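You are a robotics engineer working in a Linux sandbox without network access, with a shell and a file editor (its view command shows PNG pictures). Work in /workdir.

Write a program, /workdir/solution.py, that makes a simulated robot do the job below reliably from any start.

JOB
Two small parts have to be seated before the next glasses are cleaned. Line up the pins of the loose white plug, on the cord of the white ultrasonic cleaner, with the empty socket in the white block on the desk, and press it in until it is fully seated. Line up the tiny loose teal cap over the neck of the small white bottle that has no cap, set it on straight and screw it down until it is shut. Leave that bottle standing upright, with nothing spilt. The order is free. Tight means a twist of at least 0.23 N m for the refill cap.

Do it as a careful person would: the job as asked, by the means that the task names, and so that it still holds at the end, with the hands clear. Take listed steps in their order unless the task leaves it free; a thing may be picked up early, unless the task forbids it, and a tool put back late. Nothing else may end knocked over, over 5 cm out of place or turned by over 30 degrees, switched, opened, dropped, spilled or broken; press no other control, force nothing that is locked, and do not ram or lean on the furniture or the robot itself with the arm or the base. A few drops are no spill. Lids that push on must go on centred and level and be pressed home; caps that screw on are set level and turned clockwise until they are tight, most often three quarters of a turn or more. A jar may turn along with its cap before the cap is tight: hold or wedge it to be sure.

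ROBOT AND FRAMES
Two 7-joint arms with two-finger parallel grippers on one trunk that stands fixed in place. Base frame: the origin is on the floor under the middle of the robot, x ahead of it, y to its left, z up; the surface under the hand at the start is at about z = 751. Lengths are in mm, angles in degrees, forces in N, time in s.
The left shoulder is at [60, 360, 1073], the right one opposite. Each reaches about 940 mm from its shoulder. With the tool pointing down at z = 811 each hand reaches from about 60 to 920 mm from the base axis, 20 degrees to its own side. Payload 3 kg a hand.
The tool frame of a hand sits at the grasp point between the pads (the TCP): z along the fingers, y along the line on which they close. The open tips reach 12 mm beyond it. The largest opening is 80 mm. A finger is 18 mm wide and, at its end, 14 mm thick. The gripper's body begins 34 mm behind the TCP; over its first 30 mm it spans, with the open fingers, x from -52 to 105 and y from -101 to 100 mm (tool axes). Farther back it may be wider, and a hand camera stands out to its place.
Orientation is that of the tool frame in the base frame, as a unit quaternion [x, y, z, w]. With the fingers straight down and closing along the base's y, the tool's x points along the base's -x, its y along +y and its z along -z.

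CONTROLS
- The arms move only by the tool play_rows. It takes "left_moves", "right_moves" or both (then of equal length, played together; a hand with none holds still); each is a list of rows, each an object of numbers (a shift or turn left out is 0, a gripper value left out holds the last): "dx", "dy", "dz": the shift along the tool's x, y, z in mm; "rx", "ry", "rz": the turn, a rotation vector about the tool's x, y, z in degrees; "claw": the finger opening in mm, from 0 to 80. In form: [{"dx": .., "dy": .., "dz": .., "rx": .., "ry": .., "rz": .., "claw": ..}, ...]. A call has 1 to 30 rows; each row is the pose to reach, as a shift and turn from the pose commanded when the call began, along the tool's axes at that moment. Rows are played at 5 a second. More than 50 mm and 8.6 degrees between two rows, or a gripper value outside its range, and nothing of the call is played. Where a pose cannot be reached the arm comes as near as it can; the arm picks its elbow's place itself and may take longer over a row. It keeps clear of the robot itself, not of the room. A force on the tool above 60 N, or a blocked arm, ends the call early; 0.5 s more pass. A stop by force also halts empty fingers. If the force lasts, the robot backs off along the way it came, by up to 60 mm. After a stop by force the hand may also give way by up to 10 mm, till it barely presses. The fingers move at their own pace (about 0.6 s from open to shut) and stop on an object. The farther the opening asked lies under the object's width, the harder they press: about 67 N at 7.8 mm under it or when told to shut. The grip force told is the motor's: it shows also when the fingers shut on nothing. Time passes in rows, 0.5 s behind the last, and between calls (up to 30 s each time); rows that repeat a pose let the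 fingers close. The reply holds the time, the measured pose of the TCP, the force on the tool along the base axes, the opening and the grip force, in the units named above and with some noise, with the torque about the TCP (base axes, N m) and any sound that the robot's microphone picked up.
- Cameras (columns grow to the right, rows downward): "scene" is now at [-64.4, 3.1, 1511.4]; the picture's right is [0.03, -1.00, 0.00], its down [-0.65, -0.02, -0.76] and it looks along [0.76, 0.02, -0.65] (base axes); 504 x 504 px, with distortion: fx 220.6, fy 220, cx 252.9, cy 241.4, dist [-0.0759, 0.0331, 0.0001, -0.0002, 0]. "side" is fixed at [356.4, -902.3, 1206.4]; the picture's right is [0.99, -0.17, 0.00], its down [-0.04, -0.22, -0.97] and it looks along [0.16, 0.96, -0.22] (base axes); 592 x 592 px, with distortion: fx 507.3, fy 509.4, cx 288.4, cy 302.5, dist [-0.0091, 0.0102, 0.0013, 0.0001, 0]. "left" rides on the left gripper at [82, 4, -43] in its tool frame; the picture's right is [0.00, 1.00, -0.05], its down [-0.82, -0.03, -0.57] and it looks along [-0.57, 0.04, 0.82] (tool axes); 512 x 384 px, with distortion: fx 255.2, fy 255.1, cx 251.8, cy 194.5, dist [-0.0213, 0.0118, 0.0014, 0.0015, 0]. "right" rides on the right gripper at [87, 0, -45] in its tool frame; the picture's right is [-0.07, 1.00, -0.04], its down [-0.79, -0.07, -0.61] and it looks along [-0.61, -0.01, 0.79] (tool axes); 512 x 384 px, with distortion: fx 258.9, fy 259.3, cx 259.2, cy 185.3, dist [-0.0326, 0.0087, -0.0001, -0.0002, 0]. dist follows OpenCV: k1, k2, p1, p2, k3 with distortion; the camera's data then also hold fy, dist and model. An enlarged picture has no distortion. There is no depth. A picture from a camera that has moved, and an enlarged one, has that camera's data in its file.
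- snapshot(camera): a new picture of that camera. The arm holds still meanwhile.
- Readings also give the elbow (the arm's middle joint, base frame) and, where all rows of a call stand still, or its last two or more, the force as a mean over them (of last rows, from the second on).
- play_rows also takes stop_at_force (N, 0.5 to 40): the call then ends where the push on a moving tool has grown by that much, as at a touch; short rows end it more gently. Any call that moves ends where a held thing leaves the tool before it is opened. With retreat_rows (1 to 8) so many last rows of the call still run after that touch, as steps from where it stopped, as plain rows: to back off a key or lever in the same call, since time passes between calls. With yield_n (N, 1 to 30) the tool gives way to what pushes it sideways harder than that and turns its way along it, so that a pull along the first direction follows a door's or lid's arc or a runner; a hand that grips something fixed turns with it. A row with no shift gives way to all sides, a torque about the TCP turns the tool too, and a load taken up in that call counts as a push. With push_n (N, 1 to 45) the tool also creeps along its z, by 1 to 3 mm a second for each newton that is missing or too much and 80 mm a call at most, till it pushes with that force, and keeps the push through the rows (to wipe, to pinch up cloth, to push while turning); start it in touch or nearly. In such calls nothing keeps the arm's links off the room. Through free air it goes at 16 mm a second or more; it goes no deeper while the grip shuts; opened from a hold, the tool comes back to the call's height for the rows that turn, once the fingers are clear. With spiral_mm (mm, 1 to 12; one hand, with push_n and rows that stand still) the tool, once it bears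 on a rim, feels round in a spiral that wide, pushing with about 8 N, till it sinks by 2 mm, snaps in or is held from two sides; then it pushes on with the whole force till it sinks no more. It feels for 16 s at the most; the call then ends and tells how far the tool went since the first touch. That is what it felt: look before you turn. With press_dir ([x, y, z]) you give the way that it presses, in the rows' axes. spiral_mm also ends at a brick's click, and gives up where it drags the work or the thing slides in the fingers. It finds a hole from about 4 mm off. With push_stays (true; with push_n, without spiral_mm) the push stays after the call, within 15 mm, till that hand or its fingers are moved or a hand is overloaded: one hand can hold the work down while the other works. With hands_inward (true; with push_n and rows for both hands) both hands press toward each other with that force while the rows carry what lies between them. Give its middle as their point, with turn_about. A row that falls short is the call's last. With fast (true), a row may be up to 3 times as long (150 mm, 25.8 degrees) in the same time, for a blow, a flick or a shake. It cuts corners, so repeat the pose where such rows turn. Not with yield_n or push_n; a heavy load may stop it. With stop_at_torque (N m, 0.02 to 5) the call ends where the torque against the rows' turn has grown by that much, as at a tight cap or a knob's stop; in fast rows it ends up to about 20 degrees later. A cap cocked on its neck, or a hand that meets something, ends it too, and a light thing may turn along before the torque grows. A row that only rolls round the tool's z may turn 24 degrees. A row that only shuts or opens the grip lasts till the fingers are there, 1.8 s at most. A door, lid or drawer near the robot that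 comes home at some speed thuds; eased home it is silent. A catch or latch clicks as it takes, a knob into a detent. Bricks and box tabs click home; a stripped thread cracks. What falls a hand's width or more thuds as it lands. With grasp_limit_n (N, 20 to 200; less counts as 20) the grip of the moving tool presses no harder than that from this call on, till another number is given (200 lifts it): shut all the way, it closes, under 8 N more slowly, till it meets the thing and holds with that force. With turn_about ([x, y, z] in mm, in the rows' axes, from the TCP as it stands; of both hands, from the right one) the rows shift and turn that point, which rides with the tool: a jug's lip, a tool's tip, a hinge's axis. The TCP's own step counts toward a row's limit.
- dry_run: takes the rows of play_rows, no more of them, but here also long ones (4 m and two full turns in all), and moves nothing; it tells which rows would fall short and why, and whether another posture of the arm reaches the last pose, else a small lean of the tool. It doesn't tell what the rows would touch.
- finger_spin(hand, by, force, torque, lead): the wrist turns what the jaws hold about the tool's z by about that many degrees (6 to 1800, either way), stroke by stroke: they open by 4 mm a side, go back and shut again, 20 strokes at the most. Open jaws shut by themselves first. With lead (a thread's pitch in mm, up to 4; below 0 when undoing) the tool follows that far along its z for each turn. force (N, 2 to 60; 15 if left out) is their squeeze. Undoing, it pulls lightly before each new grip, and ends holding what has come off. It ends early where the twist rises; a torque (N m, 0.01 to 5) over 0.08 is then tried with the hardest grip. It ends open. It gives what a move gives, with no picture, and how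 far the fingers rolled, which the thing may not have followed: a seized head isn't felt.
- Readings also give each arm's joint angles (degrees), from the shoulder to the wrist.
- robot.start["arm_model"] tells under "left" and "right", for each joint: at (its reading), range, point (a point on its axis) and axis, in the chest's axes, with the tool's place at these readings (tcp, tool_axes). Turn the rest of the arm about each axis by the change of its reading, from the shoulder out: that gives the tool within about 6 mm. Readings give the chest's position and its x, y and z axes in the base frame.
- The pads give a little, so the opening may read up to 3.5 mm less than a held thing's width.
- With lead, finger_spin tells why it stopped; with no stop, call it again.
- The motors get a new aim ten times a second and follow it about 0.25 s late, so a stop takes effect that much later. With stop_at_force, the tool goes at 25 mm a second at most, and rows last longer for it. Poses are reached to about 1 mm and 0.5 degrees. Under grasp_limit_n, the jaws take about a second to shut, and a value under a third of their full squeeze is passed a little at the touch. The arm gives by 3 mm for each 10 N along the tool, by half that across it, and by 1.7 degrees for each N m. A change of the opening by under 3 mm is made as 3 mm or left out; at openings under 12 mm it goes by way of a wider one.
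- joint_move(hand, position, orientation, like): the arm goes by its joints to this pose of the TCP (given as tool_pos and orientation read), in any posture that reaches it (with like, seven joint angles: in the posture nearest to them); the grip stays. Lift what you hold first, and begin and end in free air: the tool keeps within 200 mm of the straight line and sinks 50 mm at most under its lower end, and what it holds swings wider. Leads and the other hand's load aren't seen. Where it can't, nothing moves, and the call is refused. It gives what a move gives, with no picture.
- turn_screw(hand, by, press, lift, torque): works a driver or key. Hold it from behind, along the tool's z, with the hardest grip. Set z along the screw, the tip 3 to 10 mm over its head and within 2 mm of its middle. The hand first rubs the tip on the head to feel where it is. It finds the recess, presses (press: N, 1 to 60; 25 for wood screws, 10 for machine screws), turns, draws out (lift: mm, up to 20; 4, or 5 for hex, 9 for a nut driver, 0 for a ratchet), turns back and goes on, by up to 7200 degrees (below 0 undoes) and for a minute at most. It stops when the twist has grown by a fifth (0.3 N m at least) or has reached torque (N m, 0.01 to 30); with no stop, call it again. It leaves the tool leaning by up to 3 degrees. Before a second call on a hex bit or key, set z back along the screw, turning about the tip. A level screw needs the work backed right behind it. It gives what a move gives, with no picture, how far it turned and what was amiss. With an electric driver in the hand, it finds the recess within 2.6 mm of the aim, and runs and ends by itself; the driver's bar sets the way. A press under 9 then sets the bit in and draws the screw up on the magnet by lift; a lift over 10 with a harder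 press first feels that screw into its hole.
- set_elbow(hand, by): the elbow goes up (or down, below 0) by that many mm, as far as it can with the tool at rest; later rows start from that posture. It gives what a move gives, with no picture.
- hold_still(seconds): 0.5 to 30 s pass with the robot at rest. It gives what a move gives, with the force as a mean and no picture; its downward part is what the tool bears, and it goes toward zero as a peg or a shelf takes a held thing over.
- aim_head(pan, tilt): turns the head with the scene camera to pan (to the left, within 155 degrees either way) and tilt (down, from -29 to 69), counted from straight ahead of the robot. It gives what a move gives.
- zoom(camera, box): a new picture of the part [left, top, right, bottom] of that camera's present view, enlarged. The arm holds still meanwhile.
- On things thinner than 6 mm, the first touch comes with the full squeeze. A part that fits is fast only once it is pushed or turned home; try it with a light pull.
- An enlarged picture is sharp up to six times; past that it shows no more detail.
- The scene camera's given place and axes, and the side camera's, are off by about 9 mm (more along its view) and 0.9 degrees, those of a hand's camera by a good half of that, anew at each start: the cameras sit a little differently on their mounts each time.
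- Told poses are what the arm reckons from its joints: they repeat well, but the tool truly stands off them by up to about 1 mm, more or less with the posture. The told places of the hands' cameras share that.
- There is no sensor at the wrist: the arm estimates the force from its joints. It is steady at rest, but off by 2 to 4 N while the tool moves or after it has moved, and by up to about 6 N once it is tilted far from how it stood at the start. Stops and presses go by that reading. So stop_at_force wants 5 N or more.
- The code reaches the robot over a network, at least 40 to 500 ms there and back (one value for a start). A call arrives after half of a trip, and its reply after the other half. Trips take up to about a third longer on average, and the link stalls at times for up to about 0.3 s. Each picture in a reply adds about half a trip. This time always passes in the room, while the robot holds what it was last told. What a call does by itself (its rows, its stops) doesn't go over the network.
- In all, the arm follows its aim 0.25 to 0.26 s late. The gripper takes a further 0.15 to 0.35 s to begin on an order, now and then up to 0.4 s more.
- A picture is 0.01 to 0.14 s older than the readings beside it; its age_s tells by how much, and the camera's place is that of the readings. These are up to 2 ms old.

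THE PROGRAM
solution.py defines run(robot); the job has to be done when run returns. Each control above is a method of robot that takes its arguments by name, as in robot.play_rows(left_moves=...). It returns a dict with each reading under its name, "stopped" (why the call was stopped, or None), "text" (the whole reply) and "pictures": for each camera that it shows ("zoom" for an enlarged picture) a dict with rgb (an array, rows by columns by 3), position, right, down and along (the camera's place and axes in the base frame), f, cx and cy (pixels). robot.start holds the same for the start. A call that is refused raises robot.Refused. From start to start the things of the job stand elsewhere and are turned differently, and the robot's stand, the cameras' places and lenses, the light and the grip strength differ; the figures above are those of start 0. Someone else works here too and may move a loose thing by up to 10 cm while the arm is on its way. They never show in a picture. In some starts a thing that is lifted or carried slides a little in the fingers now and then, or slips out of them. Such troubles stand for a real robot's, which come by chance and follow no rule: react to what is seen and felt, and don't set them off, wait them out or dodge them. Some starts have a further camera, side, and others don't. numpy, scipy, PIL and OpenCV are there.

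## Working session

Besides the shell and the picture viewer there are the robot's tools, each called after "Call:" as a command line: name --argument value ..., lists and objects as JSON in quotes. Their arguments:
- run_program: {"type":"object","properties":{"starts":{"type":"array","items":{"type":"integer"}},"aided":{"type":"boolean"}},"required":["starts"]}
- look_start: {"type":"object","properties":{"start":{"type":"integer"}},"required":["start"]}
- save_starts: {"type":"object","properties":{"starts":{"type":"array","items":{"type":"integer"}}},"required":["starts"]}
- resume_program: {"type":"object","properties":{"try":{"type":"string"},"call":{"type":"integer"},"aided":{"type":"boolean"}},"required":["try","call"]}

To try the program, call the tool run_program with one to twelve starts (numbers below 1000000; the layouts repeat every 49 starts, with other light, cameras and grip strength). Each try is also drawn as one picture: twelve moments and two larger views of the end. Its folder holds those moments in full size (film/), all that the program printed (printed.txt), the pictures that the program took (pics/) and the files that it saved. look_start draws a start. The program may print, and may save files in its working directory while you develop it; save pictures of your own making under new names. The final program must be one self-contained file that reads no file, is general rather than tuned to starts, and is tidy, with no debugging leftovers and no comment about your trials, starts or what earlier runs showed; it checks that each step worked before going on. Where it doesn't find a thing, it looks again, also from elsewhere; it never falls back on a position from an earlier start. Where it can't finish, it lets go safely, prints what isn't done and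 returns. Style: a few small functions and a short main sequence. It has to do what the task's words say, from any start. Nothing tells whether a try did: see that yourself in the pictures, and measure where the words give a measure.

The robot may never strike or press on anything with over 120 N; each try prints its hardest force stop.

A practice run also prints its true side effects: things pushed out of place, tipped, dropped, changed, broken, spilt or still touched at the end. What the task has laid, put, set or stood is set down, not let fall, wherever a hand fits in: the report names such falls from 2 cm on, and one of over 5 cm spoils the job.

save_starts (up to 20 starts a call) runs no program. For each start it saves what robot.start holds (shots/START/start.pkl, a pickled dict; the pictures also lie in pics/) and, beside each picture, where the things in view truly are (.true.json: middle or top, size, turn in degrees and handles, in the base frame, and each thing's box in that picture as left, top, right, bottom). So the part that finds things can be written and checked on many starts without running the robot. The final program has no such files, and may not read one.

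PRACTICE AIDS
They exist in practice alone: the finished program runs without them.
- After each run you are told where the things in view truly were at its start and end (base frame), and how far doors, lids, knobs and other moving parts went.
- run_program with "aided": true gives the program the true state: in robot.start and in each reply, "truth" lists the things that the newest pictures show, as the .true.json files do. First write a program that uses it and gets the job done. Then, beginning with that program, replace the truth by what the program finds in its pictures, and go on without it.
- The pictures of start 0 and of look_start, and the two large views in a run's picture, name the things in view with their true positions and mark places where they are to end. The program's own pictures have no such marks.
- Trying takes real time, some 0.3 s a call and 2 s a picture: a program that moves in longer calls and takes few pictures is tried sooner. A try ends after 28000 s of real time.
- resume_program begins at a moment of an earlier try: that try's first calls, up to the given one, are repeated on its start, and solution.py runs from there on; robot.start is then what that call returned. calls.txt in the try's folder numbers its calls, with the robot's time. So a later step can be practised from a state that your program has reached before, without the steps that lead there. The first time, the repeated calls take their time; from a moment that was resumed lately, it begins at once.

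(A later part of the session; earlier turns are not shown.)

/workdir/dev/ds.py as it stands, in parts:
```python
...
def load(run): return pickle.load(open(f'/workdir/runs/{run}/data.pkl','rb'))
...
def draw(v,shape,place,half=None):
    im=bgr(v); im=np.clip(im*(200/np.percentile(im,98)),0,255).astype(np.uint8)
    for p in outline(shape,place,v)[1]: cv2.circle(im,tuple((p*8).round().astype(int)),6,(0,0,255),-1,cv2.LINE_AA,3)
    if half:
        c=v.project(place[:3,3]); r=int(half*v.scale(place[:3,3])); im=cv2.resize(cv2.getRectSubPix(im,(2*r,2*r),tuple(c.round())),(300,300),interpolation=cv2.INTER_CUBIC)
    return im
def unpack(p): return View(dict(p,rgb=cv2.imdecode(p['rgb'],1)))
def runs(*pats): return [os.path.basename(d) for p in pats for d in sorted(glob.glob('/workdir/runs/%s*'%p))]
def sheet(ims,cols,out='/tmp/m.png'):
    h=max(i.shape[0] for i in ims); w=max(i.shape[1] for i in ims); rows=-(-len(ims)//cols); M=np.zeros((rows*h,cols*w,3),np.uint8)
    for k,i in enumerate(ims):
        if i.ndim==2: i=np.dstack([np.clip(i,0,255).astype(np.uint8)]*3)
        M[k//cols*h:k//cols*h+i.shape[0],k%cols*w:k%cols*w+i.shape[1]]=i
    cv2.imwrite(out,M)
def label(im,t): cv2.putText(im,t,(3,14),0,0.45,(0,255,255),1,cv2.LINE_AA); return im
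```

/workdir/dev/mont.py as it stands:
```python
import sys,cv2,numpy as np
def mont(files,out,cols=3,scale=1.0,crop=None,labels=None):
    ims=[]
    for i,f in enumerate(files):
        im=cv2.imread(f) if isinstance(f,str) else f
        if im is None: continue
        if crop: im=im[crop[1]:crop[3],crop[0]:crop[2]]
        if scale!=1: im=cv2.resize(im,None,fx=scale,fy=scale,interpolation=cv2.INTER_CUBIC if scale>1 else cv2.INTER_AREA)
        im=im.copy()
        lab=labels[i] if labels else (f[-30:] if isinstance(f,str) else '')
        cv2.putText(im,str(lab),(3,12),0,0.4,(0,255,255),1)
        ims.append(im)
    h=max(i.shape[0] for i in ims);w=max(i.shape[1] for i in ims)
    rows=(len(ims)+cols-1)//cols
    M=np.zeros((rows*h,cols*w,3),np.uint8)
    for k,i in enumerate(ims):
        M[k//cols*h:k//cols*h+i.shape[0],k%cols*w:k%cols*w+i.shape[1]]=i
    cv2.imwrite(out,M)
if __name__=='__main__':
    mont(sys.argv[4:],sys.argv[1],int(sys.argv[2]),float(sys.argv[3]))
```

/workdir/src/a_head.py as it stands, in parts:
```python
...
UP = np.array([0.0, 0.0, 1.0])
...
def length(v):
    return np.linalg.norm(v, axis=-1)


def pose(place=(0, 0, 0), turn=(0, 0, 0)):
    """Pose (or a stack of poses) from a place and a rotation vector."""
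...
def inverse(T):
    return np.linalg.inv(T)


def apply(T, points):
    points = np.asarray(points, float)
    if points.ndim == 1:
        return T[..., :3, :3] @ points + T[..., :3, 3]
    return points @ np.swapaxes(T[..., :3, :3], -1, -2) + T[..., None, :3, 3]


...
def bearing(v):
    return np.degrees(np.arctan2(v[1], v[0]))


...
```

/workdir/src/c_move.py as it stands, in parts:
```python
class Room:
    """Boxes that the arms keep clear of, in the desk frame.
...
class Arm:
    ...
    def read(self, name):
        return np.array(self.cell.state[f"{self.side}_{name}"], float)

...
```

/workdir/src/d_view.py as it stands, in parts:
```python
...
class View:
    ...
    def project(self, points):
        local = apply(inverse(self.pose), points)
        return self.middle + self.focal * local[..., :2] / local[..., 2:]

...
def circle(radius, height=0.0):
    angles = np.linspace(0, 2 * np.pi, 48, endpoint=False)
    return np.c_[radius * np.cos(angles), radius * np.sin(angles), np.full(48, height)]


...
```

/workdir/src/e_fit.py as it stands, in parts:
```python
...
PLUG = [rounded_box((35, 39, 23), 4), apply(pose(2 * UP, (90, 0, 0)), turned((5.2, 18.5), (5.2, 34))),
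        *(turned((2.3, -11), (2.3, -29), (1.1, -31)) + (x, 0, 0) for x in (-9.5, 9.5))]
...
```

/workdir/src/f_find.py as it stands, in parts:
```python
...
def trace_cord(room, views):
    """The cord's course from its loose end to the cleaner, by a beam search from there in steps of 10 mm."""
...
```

```bash
cd /workdir && for f in dev/mk.sh dev/mkr.sh dev/aid.py dev/t3.py dev/t4.py dev/t5.py dev/s2.sh dev/cords.py dev/plot.py /tmp/c.py /tmp/v.py /tmp/a.py dev/off.py; do echo "=== $f"; cat $f; done; ls runs | tail -40
```

```text
=== dev/mk.sh
#!/bin/bash
# mk.sh test-file [src parts...]
cd /workdir; t=$1; cat src/[a-y]_*.py dev/aid.py $t > solution.py
=== dev/mkr.sh
#!/bin/bash
# mkr.sh test-file run-folder
cd /workdir; dev/mk.sh $1
python - $2 >> solution.py <<'PY'
import sys,pickle
D=pickle.load(open(f'/workdir/runs/{sys.argv[1]}/data.pkl','rb'))
print('DESK=',D['desk'].tolist()); print('CORR=',{k:v.tolist() for k,v in D['corr'].items()})
PY
=== dev/aid.py
import pickle, time, traceback
np.set_printoptions(precision=2,suppress=True,linewidth=220)
LOG=open('log.txt','w'); CALLS=open('long.txt','w'); DATA={}; CELL=[]; DEPTH=[0]
def log(*a):
    print(*a,file=LOG,flush=True); print(*a,file=CALLS,flush=True)
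def tr(cell=None): return {k:v[-1] for k,v in DATA.get('truth',{}).items()}
def brief(x):
    if isinstance(x,Fit): return 'Fit(%.2f %s)'%(x.share,brief(x.place))
    if isinstance(x,Plan): return 'Plan(%.2f %s %s %s)'%(x.worth,x.arm.side,x.postures[0].round(),brief(x.route[-1]))
    if isinstance(x,np.ndarray) and x.shape==(4,4): return '%s z%s h%.0f'%(x[:3,3].round(1),x[:3,2].round(2),heading_of(x))
    if isinstance(x,np.ndarray) and x.size>12: return 'arr%s'%(x.shape,)
    if isinstance(x,tuple): return ' | '.join(map(brief,x))
    if isinstance(x,float): return '%.2f'%x
    return str(x)
def show(arm,tag,names=()):
    o=arm.cell.state;T=tr();h=arm.side
    log(tag,o['time'],o[h+'_tool_pos'],'F',o[h+'_wrist_force'],'gap',o[h+'_finger_gap'],*[(T[n]['centre'],T[n]['yaw'],T[n]['tilt']) for n in names if n in T])
def pack(v): return dict(rgb=cv2.imencode('.png',v.raw)[1],position=v.pose[:3,3],right=v.pose[:3,0],down=v.pose[:3,1],along=v.pose[:3,2],f=v.focal,cx=v.middle[0],cy=v.middle[1])
def dump(): pickle.dump(DATA,open('data.pkl','wb'))
class Spy:
    def __init__(s,r): s.r=r; s.start=r.start; s.Refused=r.Refused; s.note(r.start); s.n=0
    def note(s,o):
        for t in o.get('truth',[]):
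            if t['name']=='refill cap' and t['centre'][1]>380 and t['centre'][2]>800: continue
            DATA.setdefault('truth',{}).setdefault(t['name'],[]).append(t)
        return o
    def __getattr__(s,n):
        def call(**k):
            s.n+=1
            try: o=s.note(getattr(s.r,n)(**k))
            except s.Refused as e:
                log('REFUSED',s.n,n,e,np.round(k.get('like',0)),np.round(k.get('position',0)),'from',CELL and 'hand' in k and CELL[0].state[k['hand']+'_joint angles']); raise
            h=k.get('hand') or ('left' if 'left_moves' in k else 'right' if 'right_moves' in k else None)
            if h:
                extra=[l[:200] for l in o['text'].split('\n') if not l.startswith(('left_','right_','chest','head','time','right joints','left joints','stops so far'))]
                line=('   #%d'%s.n,n[:5],h[0],o['time'],o[h+'_tool_pos'],'F',o[h+'_wrist_force'],'Tz',o['left_ft_torque'][2],o['right_ft_torque'][2],'gap',o[h+'_finger_gap'],o[h+'_grasp_force'],np.round(o[h+'_joint angles']),{a:b for a,b in k.items() if a in('push_n','stop_at_force','spiral_mm')} or '',extra or '')
                (log if (extra and n=='play_rows' and 'stop_at_force' not in k) or (o['stopped'] and n!='play_rows') else lambda *a:print(*a,file=CALLS,flush=True))(*line)
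            else: print('   #%d'%s.n,n,k.get('camera',''),file=CALLS)
            return o
        return call
_vi=View.__init__
def _v(s,p,*a): _vi(s,p,*a); s.raw=np.asarray(p['rgb'],np.uint8)
View.__init__=_v
_ci=Cell.__init__
def _c(s,r): _ci(s,Spy(r)); CELL[:]=[s]
Cell.__init__=_c
def trace(name,note=None,owner=None):
    f=getattr(owner,name) if owner else globals().get(name)
    if f is None: return
    def g(*a,**k):
        t=time.process_time()
        try: r=f(*a,**k)
        except Failed as e: log('#%d'%CELL[0].robot.n,name,'FAILED',e); raise
        log('#%d'%CELL[0].robot.n,name,brief(r) if r is not None else '',(note(r,*a,**k) or '') if note else '','(%.0fs)'%(time.process_time()-t) if time.process_time()-t>5 else ''); return r
    g.__name__=name
    setattr(owner,name,g) if owner else globals().__setitem__(name,g)
def store(tag,**k): DATA.setdefault(tag,[]).append(k)
def _sv(r,cell):
    DATA['desk']=cell.room.desk; DATA['corr']=cell.corrections
    return 'socket %s yaw %.1f '%(cell.room.at(11,0,80).round(1),turn_of(cell.room.desk)[2]-90)+' '.join(str(np.r_[c[:3,3],turn_of(c)].round(1)) for c in cell.corrections.values())+' n=%d'%calibrate.n
trace('survey',_sv)
trace('measure',lambda r,c,s,f,**k:('cap' if s is CAP else 'bottle')+' '+getattr(c,'side','scene'))
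trace('fit_plug',lambda r,room,v,c:store('fit_plug',views=[pack(x) for x in v],cord=c,r=tuple(r)) or 'n%d sc %.0f'%(len(v),trace_cord.score))
trace('trace_cord',lambda r,room,v:store('cord' if len(v)>3 else 'cord0',views=[pack(x) for x in v],r=r,boxes=dict(room.boxes),score=trace_cord.score))
trace('find_plug',lambda r,cell:DATA['cord'][-1].update(plug=r[0],r=r[1]))
trace('hook',lambda r,arm,held,mouth,h,t:'held %s turn %d depth %.1f'%(brief(held),t,(arm.tool@held)[2,3]-mouth[2]))
trace('stroke',lambda r,arm,*a:'%s gap %s F %s'%(arm.tool[:3,3].round(1),a[1],arm.other.read('wrist_force')))
for n in ('set_cap','plan_screwing','screw_cap'): trace(n)
def attempt(f,*a):
    try: f(*a); return True
    except Failed as e: log('failed',e)
    except Exception: log(traceback.format_exc())
    finally: dump()
trace('fit_cap',lambda r,v,m:store('fit_cap',views=[pack(x) for x in v],middle=m,r=tuple(r),truth=tr().get('refill cap')) or 'hollow %.2f'%fit_cap.hollow)
for n in ('rearrange_cap','plan_plugging','plan_shifting','plan_dragging','shift_plug','drag_plug','insert_plug','press_plug','socket_is_empty','find_bottle'): trace(n)
PN=['ultrasonic cleaner plug']
def resumed(robot,desk,corr):
    class R:
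        start=dict(robot.start); Refused=robot.Refused
        def __getattr__(s,n): return getattr(robot,n)
    R.start['pictures']={}
    for c in ('scene','left','right'):
        o=robot.snapshot(camera=c); p=dict(R.start['pictures'],**o['pictures']); R.start.update(o); R.start['pictures']=p
    cell=Cell(R()); cell.room.desk=np.array(desk); cell.corrections={k:np.array(v) for k,v in corr.items()}
    return cell
trace('unwinding',lambda r,*a:'off %.0f score %.0f cleaner %s'%(r+unwinding.writhe+20,trace_cord.score,tr().get('ultrasonic cleaner',{}).get('centre')))
=== dev/t3.py
def finish(cell):
    U=DATA.get('truth',{}).get('ultrasonic cleaner')
    if U: log('CLEANER moved',np.subtract(U[-1]['centre'],U[0]['centre']))
    log('END',cell.state['time']); dump()
    cell.do('aim_head',pan=120,tilt=0)
def run(robot):
    cell=Cell(robot)
    attempt(lambda: persist(survey,cell,2) and persist(plug_in,cell,4))
    attempt(cell.park); finish(cell)
=== dev/t4.py
def run(robot):
    cell=resumed(robot,DESK,CORR); room=cell.room; arm=cell.left
    cell.right.aim(room.at(-210,150,70),265,20,350,(180,150,210,0))
    def shot(tag):
        cell.right.view(room.at(-210,150,70),130); show(arm,tag,PN)
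    G=arm.tool
    def go(yaw,p):
        arm.move(tool_pose(room.at(*p),heading_of(G)+yaw),15); shot('%d %s'%(yaw,p))
    shot('start')
    for y in (0,-60,-120,-180,-235): go(y,(-240,110,85))
    go(y,(-240,110,50)); arm.withdraw(60,75); shot('')
    cell.do('aim_head',pan=120,tilt=0)
=== dev/t5.py
def run(robot):
    cell=Cell(robot)
    attempt(lambda: persist(survey,cell,2) and persist(find_bottle,cell,1) and find_plug(cell))
    attempt(cell.park)
    for a in cell.arms: a.move(shifted(a.rest,(-50,0,100))@pose(turn=(0,25,0)))
    cell.turn_head(120,0)
=== dev/s2.sh
#!/bin/bash
for r in "$@"; do echo "== $r"; grep -v "survey\|measure\|find_bottle\|socket_is_empty\|trace_cord\|find_plug\|^  near\|^  after\|FAILED\|press with\|plan_plugging  *$\|plan_plugging  *(" /workdir/runs/$r/log.txt | uniq | sed 's/  */ /g; s/cleaner \[.*//; s/F \[.*Tz.*\] \[/[/' | cut -c1-${W:-150}; done
=== dev/cords.py
# cords.py RUN...: refresh cord pkls from runs, check against truth
exec(open('/workdir/dev/ds.py').read())
for r in runs(*sys.argv[1:]):
    D=load(r); k=int(r.split('start')[1])%49
    t=D.get('truth',{}).get('ultrasonic cleaner plug',[None])[0]
    if 'cord' not in D: print(r,'NO CORD',[round(e['score']) for e in D.get('cord0',[])],[f['r'][0] for f in D.get('fit_plug',[])]); continue
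    e=D['cord'][0]; P=e['plug']; f=[f for f in D['fit_plug'] if f['r'][0]>0.65][0]
    pickle.dump((inverse(D['desk'])@P,apply(inverse(D['desk']),e['r'])),open(f'/workdir/dev/cord{k}.pkl','wb'))
    if 'cord0' in D: print(r,'s0 %.0f s %.0f fit %.2f'%(D['cord0'][0]['score'],e['score'],f['r'][0]),t and ('err',(apply(P,-9.5*UP)-t['centre']).round().tolist(),round((bearing(P[:3,0])-t['yaw']+180)%360-180)),'outlet',apply(inverse(D['desk']),D['cord0'][0]['r'][0]).round())
=== dev/plot.py
exec(open('/workdir/dev/ds.py').read())
ims=[]
for k in [int(a) for a in sys.argv[1:]] or sorted(int(f[17:-4]) for f in glob.glob('/workdir/dev/cord[0-9]*.pkl')):
    P,c=pickle.load(open(f'/workdir/dev/cord{k}.pkl','rb')); im=np.full((230,170,3),40,np.uint8); im[-1]=im[:,-1]=128
    px=lambda p:np.c_[(320-p[:,1])/2,(110-p[:,0])/2].astype(np.int32)
    for n in ('cleaner','block','glasses','shelf'): cv2.rectangle(im,*map(tuple,px(np.array(Room().boxes[n]))),(90,90,90))
    for part in PLUG[::-1]: cv2.fillConvexPoly(im,cv2.convexHull(px(apply(P,part))),(255,255,255))
    for i in np.argsort(c[:,2]): cv2.circle(im,tuple(px(c)[i]),2,cv2.applyColorMap(np.uint8([[min(255,max(0,c[i,2]*2+15))]]),cv2.COLORMAP_JET)[0,0].tolist(),-1)
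    ims.append(label(im,str(k)))
sheet(ims,8)
=== /tmp/c.py
exec(open('/workdir/dev/ds.py').read())
for r in runs(*sys.argv[1:]):
    D=load(r); room=Room(); room.desk=D['desk']; t=D['truth']['ultrasonic cleaner plug'][0]; t0=time.time()
    if 'cord0' in D:
        cord=trace_cord(room,[unpack(v) for v in D['cord0'][0]['views']]); place=cord[3] + 20 * unit(cord[3] - cord[10])
        print(r,'s %.0f'%trace_cord.score,(place-t['centre']).round(),end=' ')
    else: print(r,end=' ')
    if 'cord' in D:
        cord=trace_cord(room,[unpack(v) for v in D['cord'][0]['views']]); f=[f for f in D['fit_plug'] if f['r'][0]>0.8][0]
        sh,P=fit_plug(room,[unpack(v) for v in f['views']],cord)
        print('s %.0f fit %.2f'%(trace_cord.score,sh),(apply(P,-9.5*UP)-t['centre']).round(),round((bearing(P[:3,0])-t['yaw']+180)%360-180),'tilt',round(np.degrees(np.arccos(P[2,2]))-t['tilt']),'k',length(cord[:30] - apply(P, (0, -30, 2))).argmin(),end=' ')
    print('%.0fs'%(time.time()-t0),flush=True)
=== /tmp/v.py
exec(open('/workdir/dev/ds.py').read())
ims=[]
for a in sys.argv[1:]:
    r,i=a.split(':'); D=load(r); e=D['cord'][int(i)]; row=[]; votes=[]
    for p in e['views']:
        v=unpack(p); im=draw(v,PLUG,e['plug'])
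        for q in v.project(e['r'])[::3]: cv2.circle(im,tuple(q.round().astype(int)),2,(0,255,0),-1)
        row.append(cv2.resize(im,(320,240),interpolation=cv2.INTER_AREA)); votes.append(cv2.resize(cord_votes(v,e['plug'])*127+128,(320,240),interpolation=cv2.INTER_AREA))
    pad=[np.zeros((240,320),np.uint8)]*(4-len(row)); ims+=row+pad+votes+pad
sheet(ims,4)
=== /tmp/a.py
exec(open('/workdir/dev/off.py').read())
ks=[int(a) for a in sys.argv[1:]] or sorted(int(f[17:-4]) for f in glob.glob('/workdir/dev/cord[0-9]*.pkl'))
def desc(p,cord):
    if not p: return 'NONE'
    a=p.arm; g,h=a.clearance(p.postures,PLUG_CLAW); i=int(np.minimum(g,h).argmin()); G=p.route[1]
    sw=sum(turn_of(p.route[k+1]@inverse(p.route[k]))[2] for k in (3,4,5))
    return '%.1f %s lean %.0f hind %.1f swing %.0f [%d %s] endlean %.0f h%.0f q4 %d'%(p.worth,a.side[0],np.degrees(np.arccos(-G[2,2])),hindrance(a,G,cord),sw,i,why(a,p.postures[i],PLUG_CLAW,1),np.degrees(np.arccos(-p.route[-1][2,2])),heading_of(p.route[-1]),p.postures[-1][3])
for k in ks:
    cell,T=fake(k); room=cell.room; room.note_bottle(np.array(T['refill bottle']['centre']))
    P,c=pickle.load(open(f'/workdir/dev/cord{k}.pkl','rb')); plug=room.desk@P; cord=apply(room.desk,c)
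    t=time.time(); p=plan_plugging(cell,plug,cord); t1=time.time()-t
    print(k,'turn %.0f'%unwinding(room,plug,cord),'D',desc(p,cord),'%.0fs'%t1,end=' ')
    if not p or p.worth<1:
        t=time.time(); p=plan_shifting(cell,plug,cord); print('\n     S',desc(p,cord),'%.0fs'%(time.time()-t),end='')
    print(flush=True)
    if not p:
        t=time.time(); p=plan_dragging(cell,cord); G=p.route[1]; print('     drag',p.worth,p.arm.side,apply(inverse(room.desk),p.route[:,:3,3]).round().tolist(),'lean',np.degrees(np.arccos(-G[2,2])),hindrance(p.arm,G,cord,36),time.time()-t)
=== dev/off.py
import sys,glob,pickle,os,time
sys.path.insert(0,'/workdir/dev')
from truth import things
exec(''.join(open(f).read() for f in sorted(glob.glob('/workdir/src/[a-y]_*.py'))))
np.set_printoptions(precision=2,suppress=True,linewidth=220)
class Fake:
    def __init__(s,k): s.start=pickle.load(open(f'/workdir/shots/{k}/start.pkl','rb'))
def fake(k):
    cell=Cell(Fake(k)); T=things(k); S=T['socket']
    cell.room.desk=pose(S['centre'],(0,0,S['yaw']+90))@pose((-11,0,-80))
    for a in (cell.left,cell.right):
        Q,ok=a.kin.solve(a.read('joint angles')[None],a.rest[None]); setq(a,Q[0])
    return cell,T
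def setq(a,q):
    T=a.kin.chain(np.array(q,float)[None])[0,6]@a.kin.tool; s=a.cell.state
    s[a.side+'_joint angles']=q; s[a.side+'_tool_pos']=T[:3,3]; s[a.side+'_orientation']=Rotation.from_matrix(T[:3,:3]).as_quat()
def why(a,q,claw,n=3):
    c,r=a.kin.spheres(q[None],claw); c=c[:,:-3]; r=r[:-3]; L=apply(inverse(a.cell.room.desk),c[0]); o=[]
    g=L[:,2]-r; o.append((g.min().round(),'floor',int(g.argmin())))
    for name,(lo,hi) in a.cell.room.boxes.items():
        g=length(L-np.clip(L,lo,hi))-r; o.append((g.min().round(),name,int(g.argmin())))
    return ' '.join('%s#%d:%d'%(b,c,a) for a,b,c in sorted(o)[:n])
RAISED=(0,13,17,20,22,27,28,32,33,37,43,44,47)
def guess_plug(k,T):
    t=T['ultrasonic cleaner plug']; tilt=t['tilt']*(-1 if k in RAISED else 1)
    return pose(t['centre'],t['yaw']*UP)@pose(turn=(tilt,0,0))@pose(9.5*UP)
029_start138
029_start140
029_start143
029_start144
029_start99
030_start0
030_start3
030_start38
030_start4
031_start3
032_start3
033_start3
034_start3
035_start3
036_start0
036_start3
036_start38
036_start4
037_start0
037_start1
037_start13
037_start20
037_start28
037_start32
037_start33
037_start37
038_start37
039_start0
040_start17
040_start18
040_start22
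040_start27
040_start29
040_start39
040_start41
040_start43
040_start44
040_start47
040_start48
040_start50
```

```bash
cd /workdir && cat dev/ds.py; python dev/plot.py; ls runs/040_start43 runs/040_start43/pics
```

```text
exec(open('/workdir/dev/off.py').read())
from mont import mont
def load(run): return pickle.load(open(f'/workdir/runs/{run}/data.pkl','rb'))
def bgr(v): return np.ascontiguousarray(np.clip(v.rgb if isinstance(v,View) else v['rgb'],0,255).astype(np.uint8)[...,::-1])
def calib(D):
    v=View(D['scene_socket'][0]); px=find_holes(v,831); P=v.on_level(px,831); sights=[('scene',v,px)]
    for cam,tag in (('left','left_socket'),('right','socket')):
        for p in D[tag]:
            v=View(p); sights.append((cam,v,find_holes(v,831)))
    return calibrate(sights,pose(P.mean(0)-[0,0,80]))
def draw(v,shape,place,half=None):
    im=bgr(v); im=np.clip(im*(200/np.percentile(im,98)),0,255).astype(np.uint8)
    for p in outline(shape,place,v)[1]: cv2.circle(im,tuple((p*8).round().astype(int)),6,(0,0,255),-1,cv2.LINE_AA,3)
    if half:
        c=v.project(place[:3,3]); r=int(half*v.scale(place[:3,3])); im=cv2.resize(cv2.getRectSubPix(im,(2*r,2*r),tuple(c.round())),(300,300),interpolation=cv2.INTER_CUBIC)
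    return im
def unpack(p): return View(dict(p,rgb=cv2.imdecode(p['rgb'],1)))
def runs(*pats): return [os.path.basename(d) for p in pats for d in sorted(glob.glob('/workdir/runs/%s*'%p))]
def sheet(ims,cols,out='/tmp/m.png'):
    h=max(i.shape[0] for i in ims); w=max(i.shape[1] for i in ims); rows=-(-len(ims)//cols); M=np.zeros((rows*h,cols*w,3),np.uint8)
    for k,i in enumerate(ims):
        if i.ndim==2: i=np.dstack([np.clip(i,0,255).astype(np.uint8)]*3)
        M[k//cols*h:k//cols*h+i.shape[0],k%cols*w:k%cols*w+i.shape[1]]=i
    cv2.imwrite(out,M)
def label(im,t): cv2.putText(im,t,(3,14),0,0.45,(0,255,255),1,cv2.LINE_AA); return im
runs/040_start43:
calls.txt
data.pkl
film
film.png
log.txt
long.txt
pics
printed.txt
solution.py

runs/040_start43/pics:
000_left.json
000_left.png
000_right.json
000_right.png
000_scene.json
000_scene.png
000_side.json
000_side.png
005_scene.json
005_scene.png
006_zoom.json
006_zoom.png
010_zoom.json
010_zoom.png
014_zoom.json
014_zoom.png
020_zoom.json
020_zoom.png
025_zoom.json
025_zoom.png
032_zoom.json
032_zoom.png
045_zoom.json
045_zoom.png
049_zoom.json
049_zoom.png
052_zoom.json
052_zoom.png
058_zoom.json
058_zoom.png
068_scene.json
068_scene.png
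069_zoom.json
069_zoom.png
070_zoom.json
070_zoom.png
071_zoom.json
071_zoom.png
072_zoom.json
072_zoom.png
079_zoom.json
079_zoom.png
086_zoom.json
086_zoom.png
088_zoom.json
088_zoom.png
089_zoom.json
089_zoom.png
093_zoom.json
093_zoom.png
094_zoom.json
094_zoom.png
098_zoom.json
098_zoom.png
099_zoom.json
099_zoom.png
102_zoom.json
102_zoom.png
103_zoom.json
103_zoom.png
113_scene.json
113_scene.png
```

View /tmp/m.png

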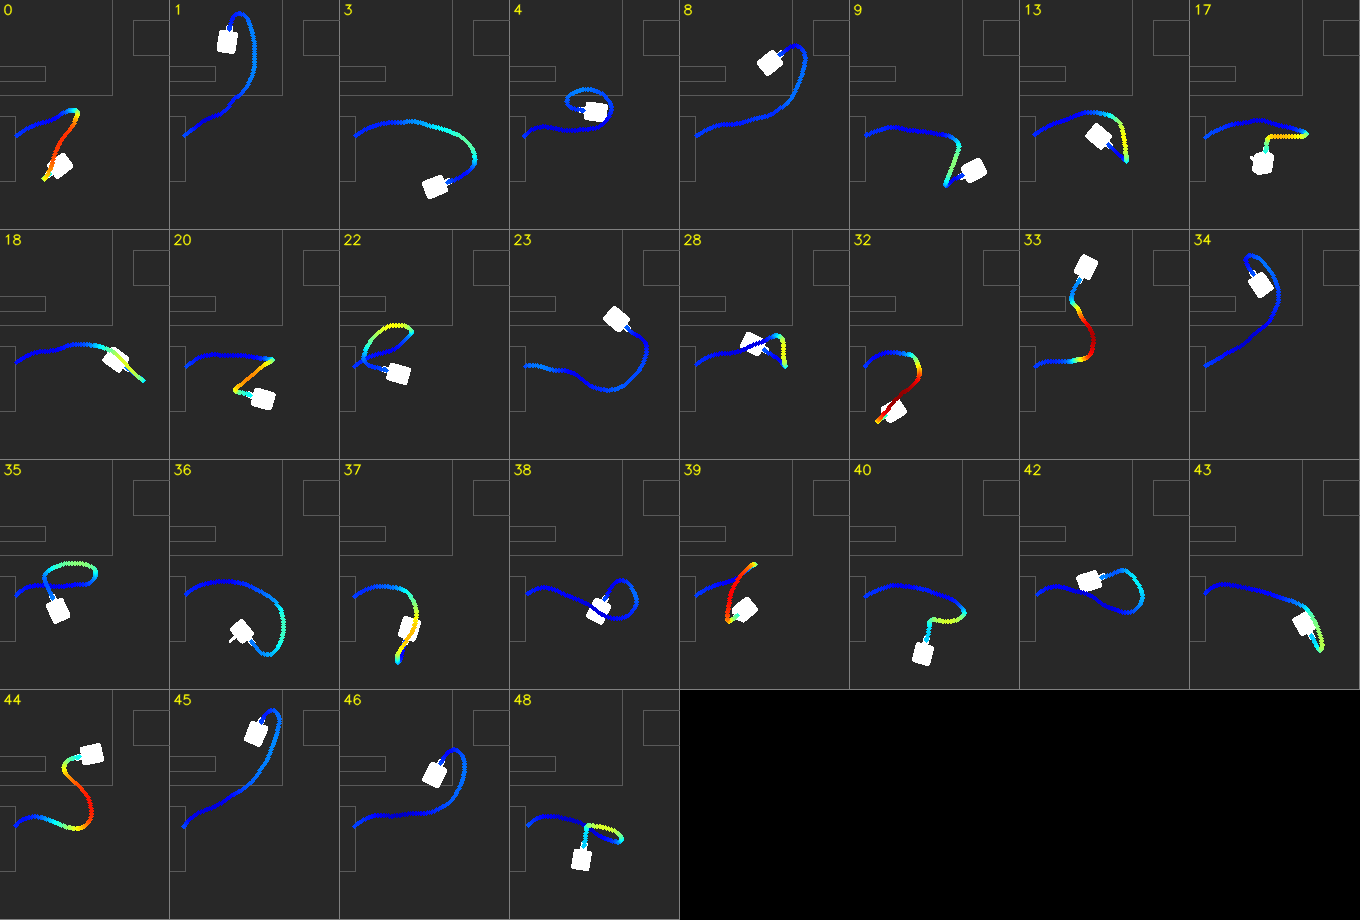

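```bash
cd /workdir && cat > /tmp/c2.py <<'E'
exec(open('/workdir/dev/ds.py').read())
ims=[]
for r in runs(*sys.argv[1:]):
    D=load(r); room=Room(); room.desk=D['desk']; t=D['truth']['ultrasonic cleaner plug'][0]
    V=[unpack(v) for v in D['cord'][0]['views']]
    cord=trace_cord(room,V); P=D['cord'][0]['plug']
    print(r,len(V),trace_cord.score,length(cord - apply(P, (0, -30, 2))).argmin(),length(cord - apply(P, (0, -30, 2))).min(),apply(inverse(P),cord[:30:5]).round().tolist())
    row=[]
    for v in V[:4]:
        im=draw(v,PLUG,P)
        for q in v.project(cord)[::3]: cv2.circle(im,tuple(q.round().astype(int)),2,(0,255,0),-1)
        row.append(cv2.resize(im,(380,285),interpolation=cv2.INTER_AREA))
    ims+=row+[np.zeros((285,380),np.uint8)]*(4-len(row))
sheet(ims,4)
E
python /tmp/c2.py 040_start43 040_start50 037_start0 037_start1
```

```text
040_start43 7 118.7686377271802 27 29.19838337717615 [[8.0, -60.0, -10.0], [4.0, -66.0, 1.0], [3.0, -69.0, 16.0], [5.0, -61.0, 29.0], [9.0, -47.0, 32.0], [16.0, -33.0, 27.0]]
040_start50 6 121.36927422642262 0 17.855837025811066 [[-0.0, -48.0, 3.0], [-2.0, -60.0, 7.0], [-12.0, -66.0, 13.0], [-25.0, -58.0, 17.0], [-35.0, -46.0, 17.0], [-43.0, -32.0, 13.0]]
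037_start0 4 80.33955258699784 0 10.900429937315804 [[-6.0, -39.0, -1.0], [1.0, -47.0, 8.0], [9.0, -49.0, 21.0], [9.0, -45.0, 36.0], [3.0, -38.0, 48.0], [-6.0, -27.0, 57.0]]
037_start1 4 103.97653550329227 42 62.943414144212404 [[-19.0, 73.0, 9.0], [-5.0, 74.0, 11.0], [10.0, 70.0, 15.0], [22.0, 61.0, 19.0], [33.0, 49.0, 19.0], [40.0, 35.0, 15.0]]
037_start13 4 115.01059491751123 0 4.424667110505966 [[-4.0, -30.0, 2.0], [-2.0, -43.0, -1.0], [-0.0, -59.0, 2.0], [-1.0, -70.0, 12.0], [-4.0, -71.0, 27.0], [-5.0, -64.0, 41.0]]
```

View /tmp/m.png

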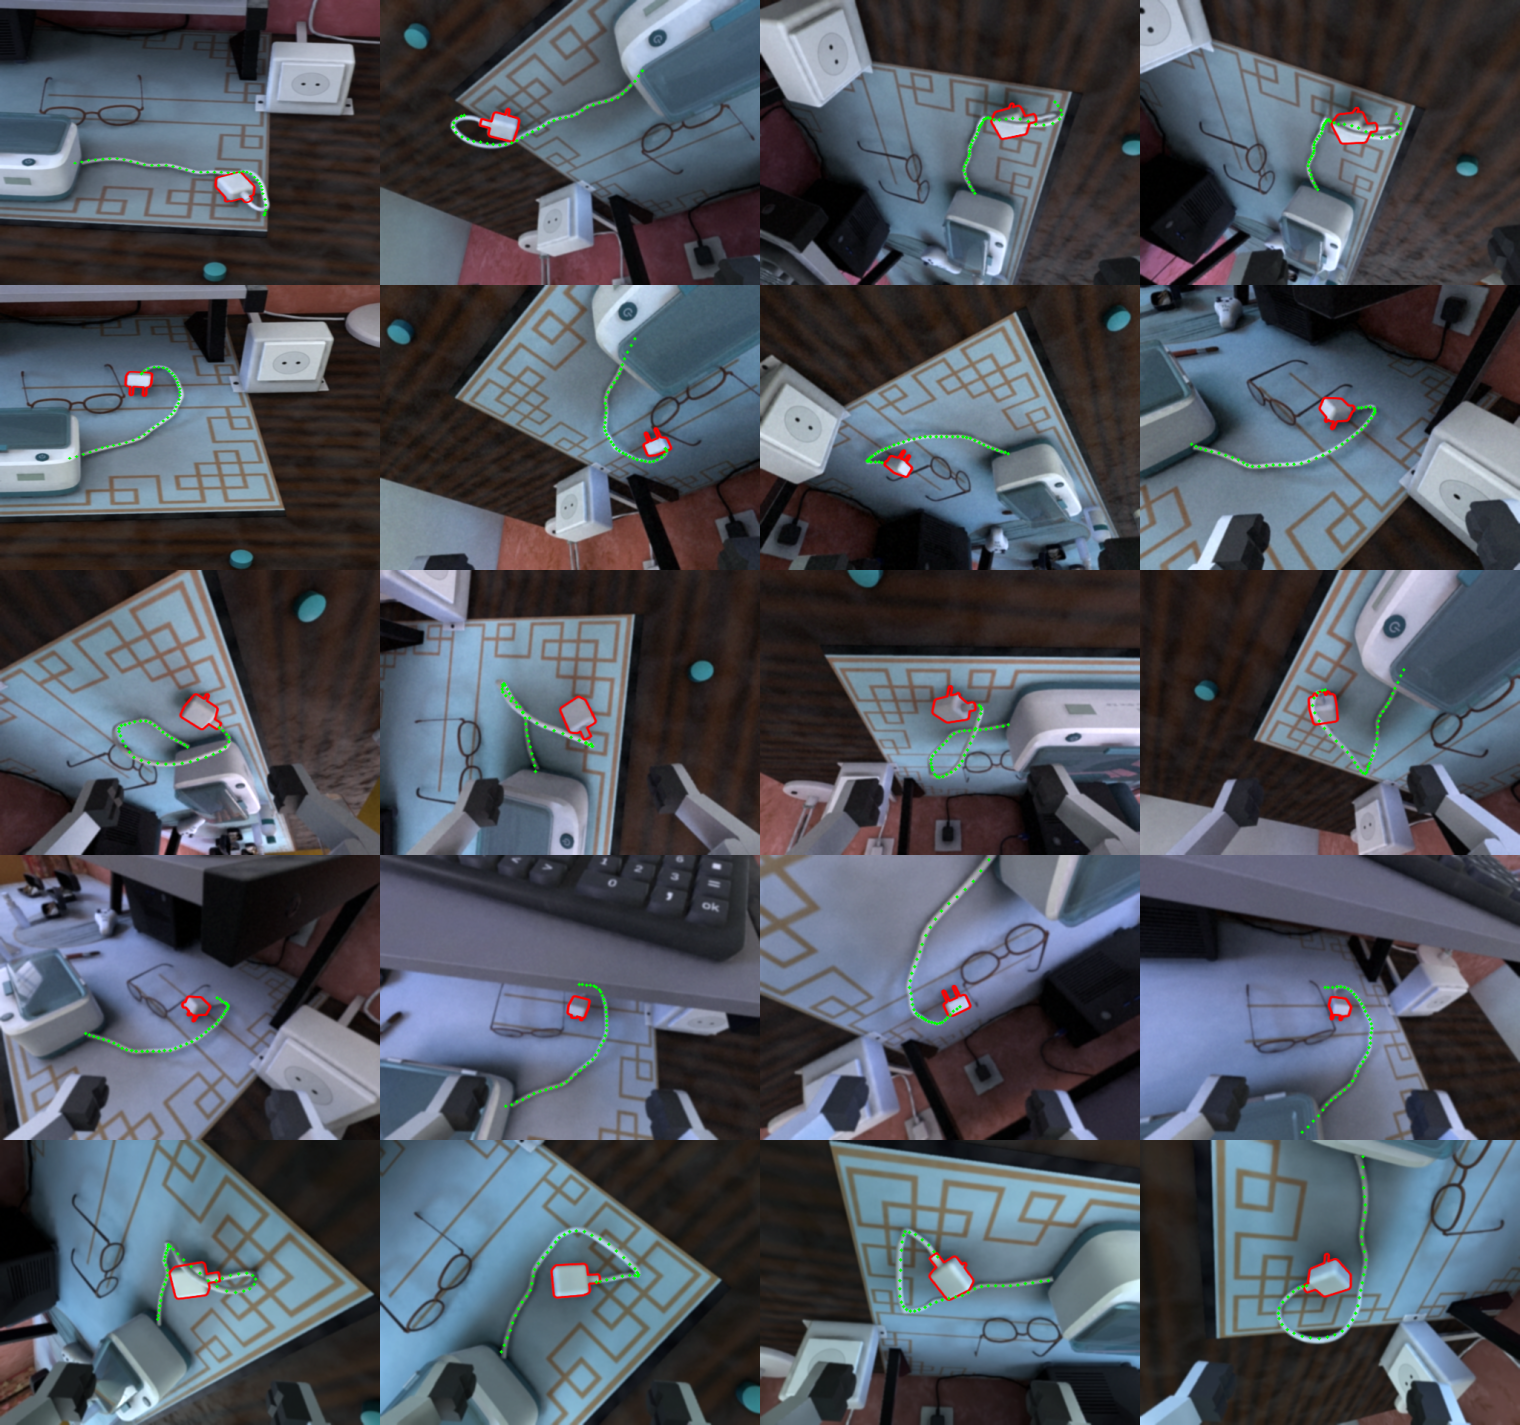

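```bash
cd /workdir && cat > /tmp/side.py <<'E'
exec(open('/workdir/dev/ds.py').read())
ims=[]
for k in [int(a) for a in sys.argv[1:]]:
    P,c=pickle.load(open(f'/workdir/dev/cord{k}.pkl','rb'))
    F=inverse(pose(P[:3,3]*(1,1,0),bearing(P[:3,0])*UP)); P=F@P; c=apply(F,c)
    im=np.full((340,250,3),40,np.uint8); im[-1]=im[:,-1]=128; im[140]=100
    for px in (lambda p:np.c_[p[:,1]+95,140-p[:,2]].astype(np.int32), lambda p:np.c_[p[:,1]+95,250+p[:,0]].astype(np.int32)):
        for part in PLUG[::-1]: cv2.fillConvexPoly(im,cv2.convexHull(px(apply(P,part))),(255,255,255))
        for i in np.argsort(c[:75,2]): cv2.circle(im,tuple(px(c)[i]),2,cv2.applyColorMap(np.uint8([[min(255,i*3+20)]]),cv2.COLORMAP_JET)[0,0].tolist(),-1)
    ims.append(label(im,'%d roll %.0f'%(k,np.degrees(np.arcsin(P[2,0])))))
sheet(ims,6)
E
python /tmp/side.py 0 18 32 37 43 39 13 20 28 22 17 48
```

```text
(no output)
```

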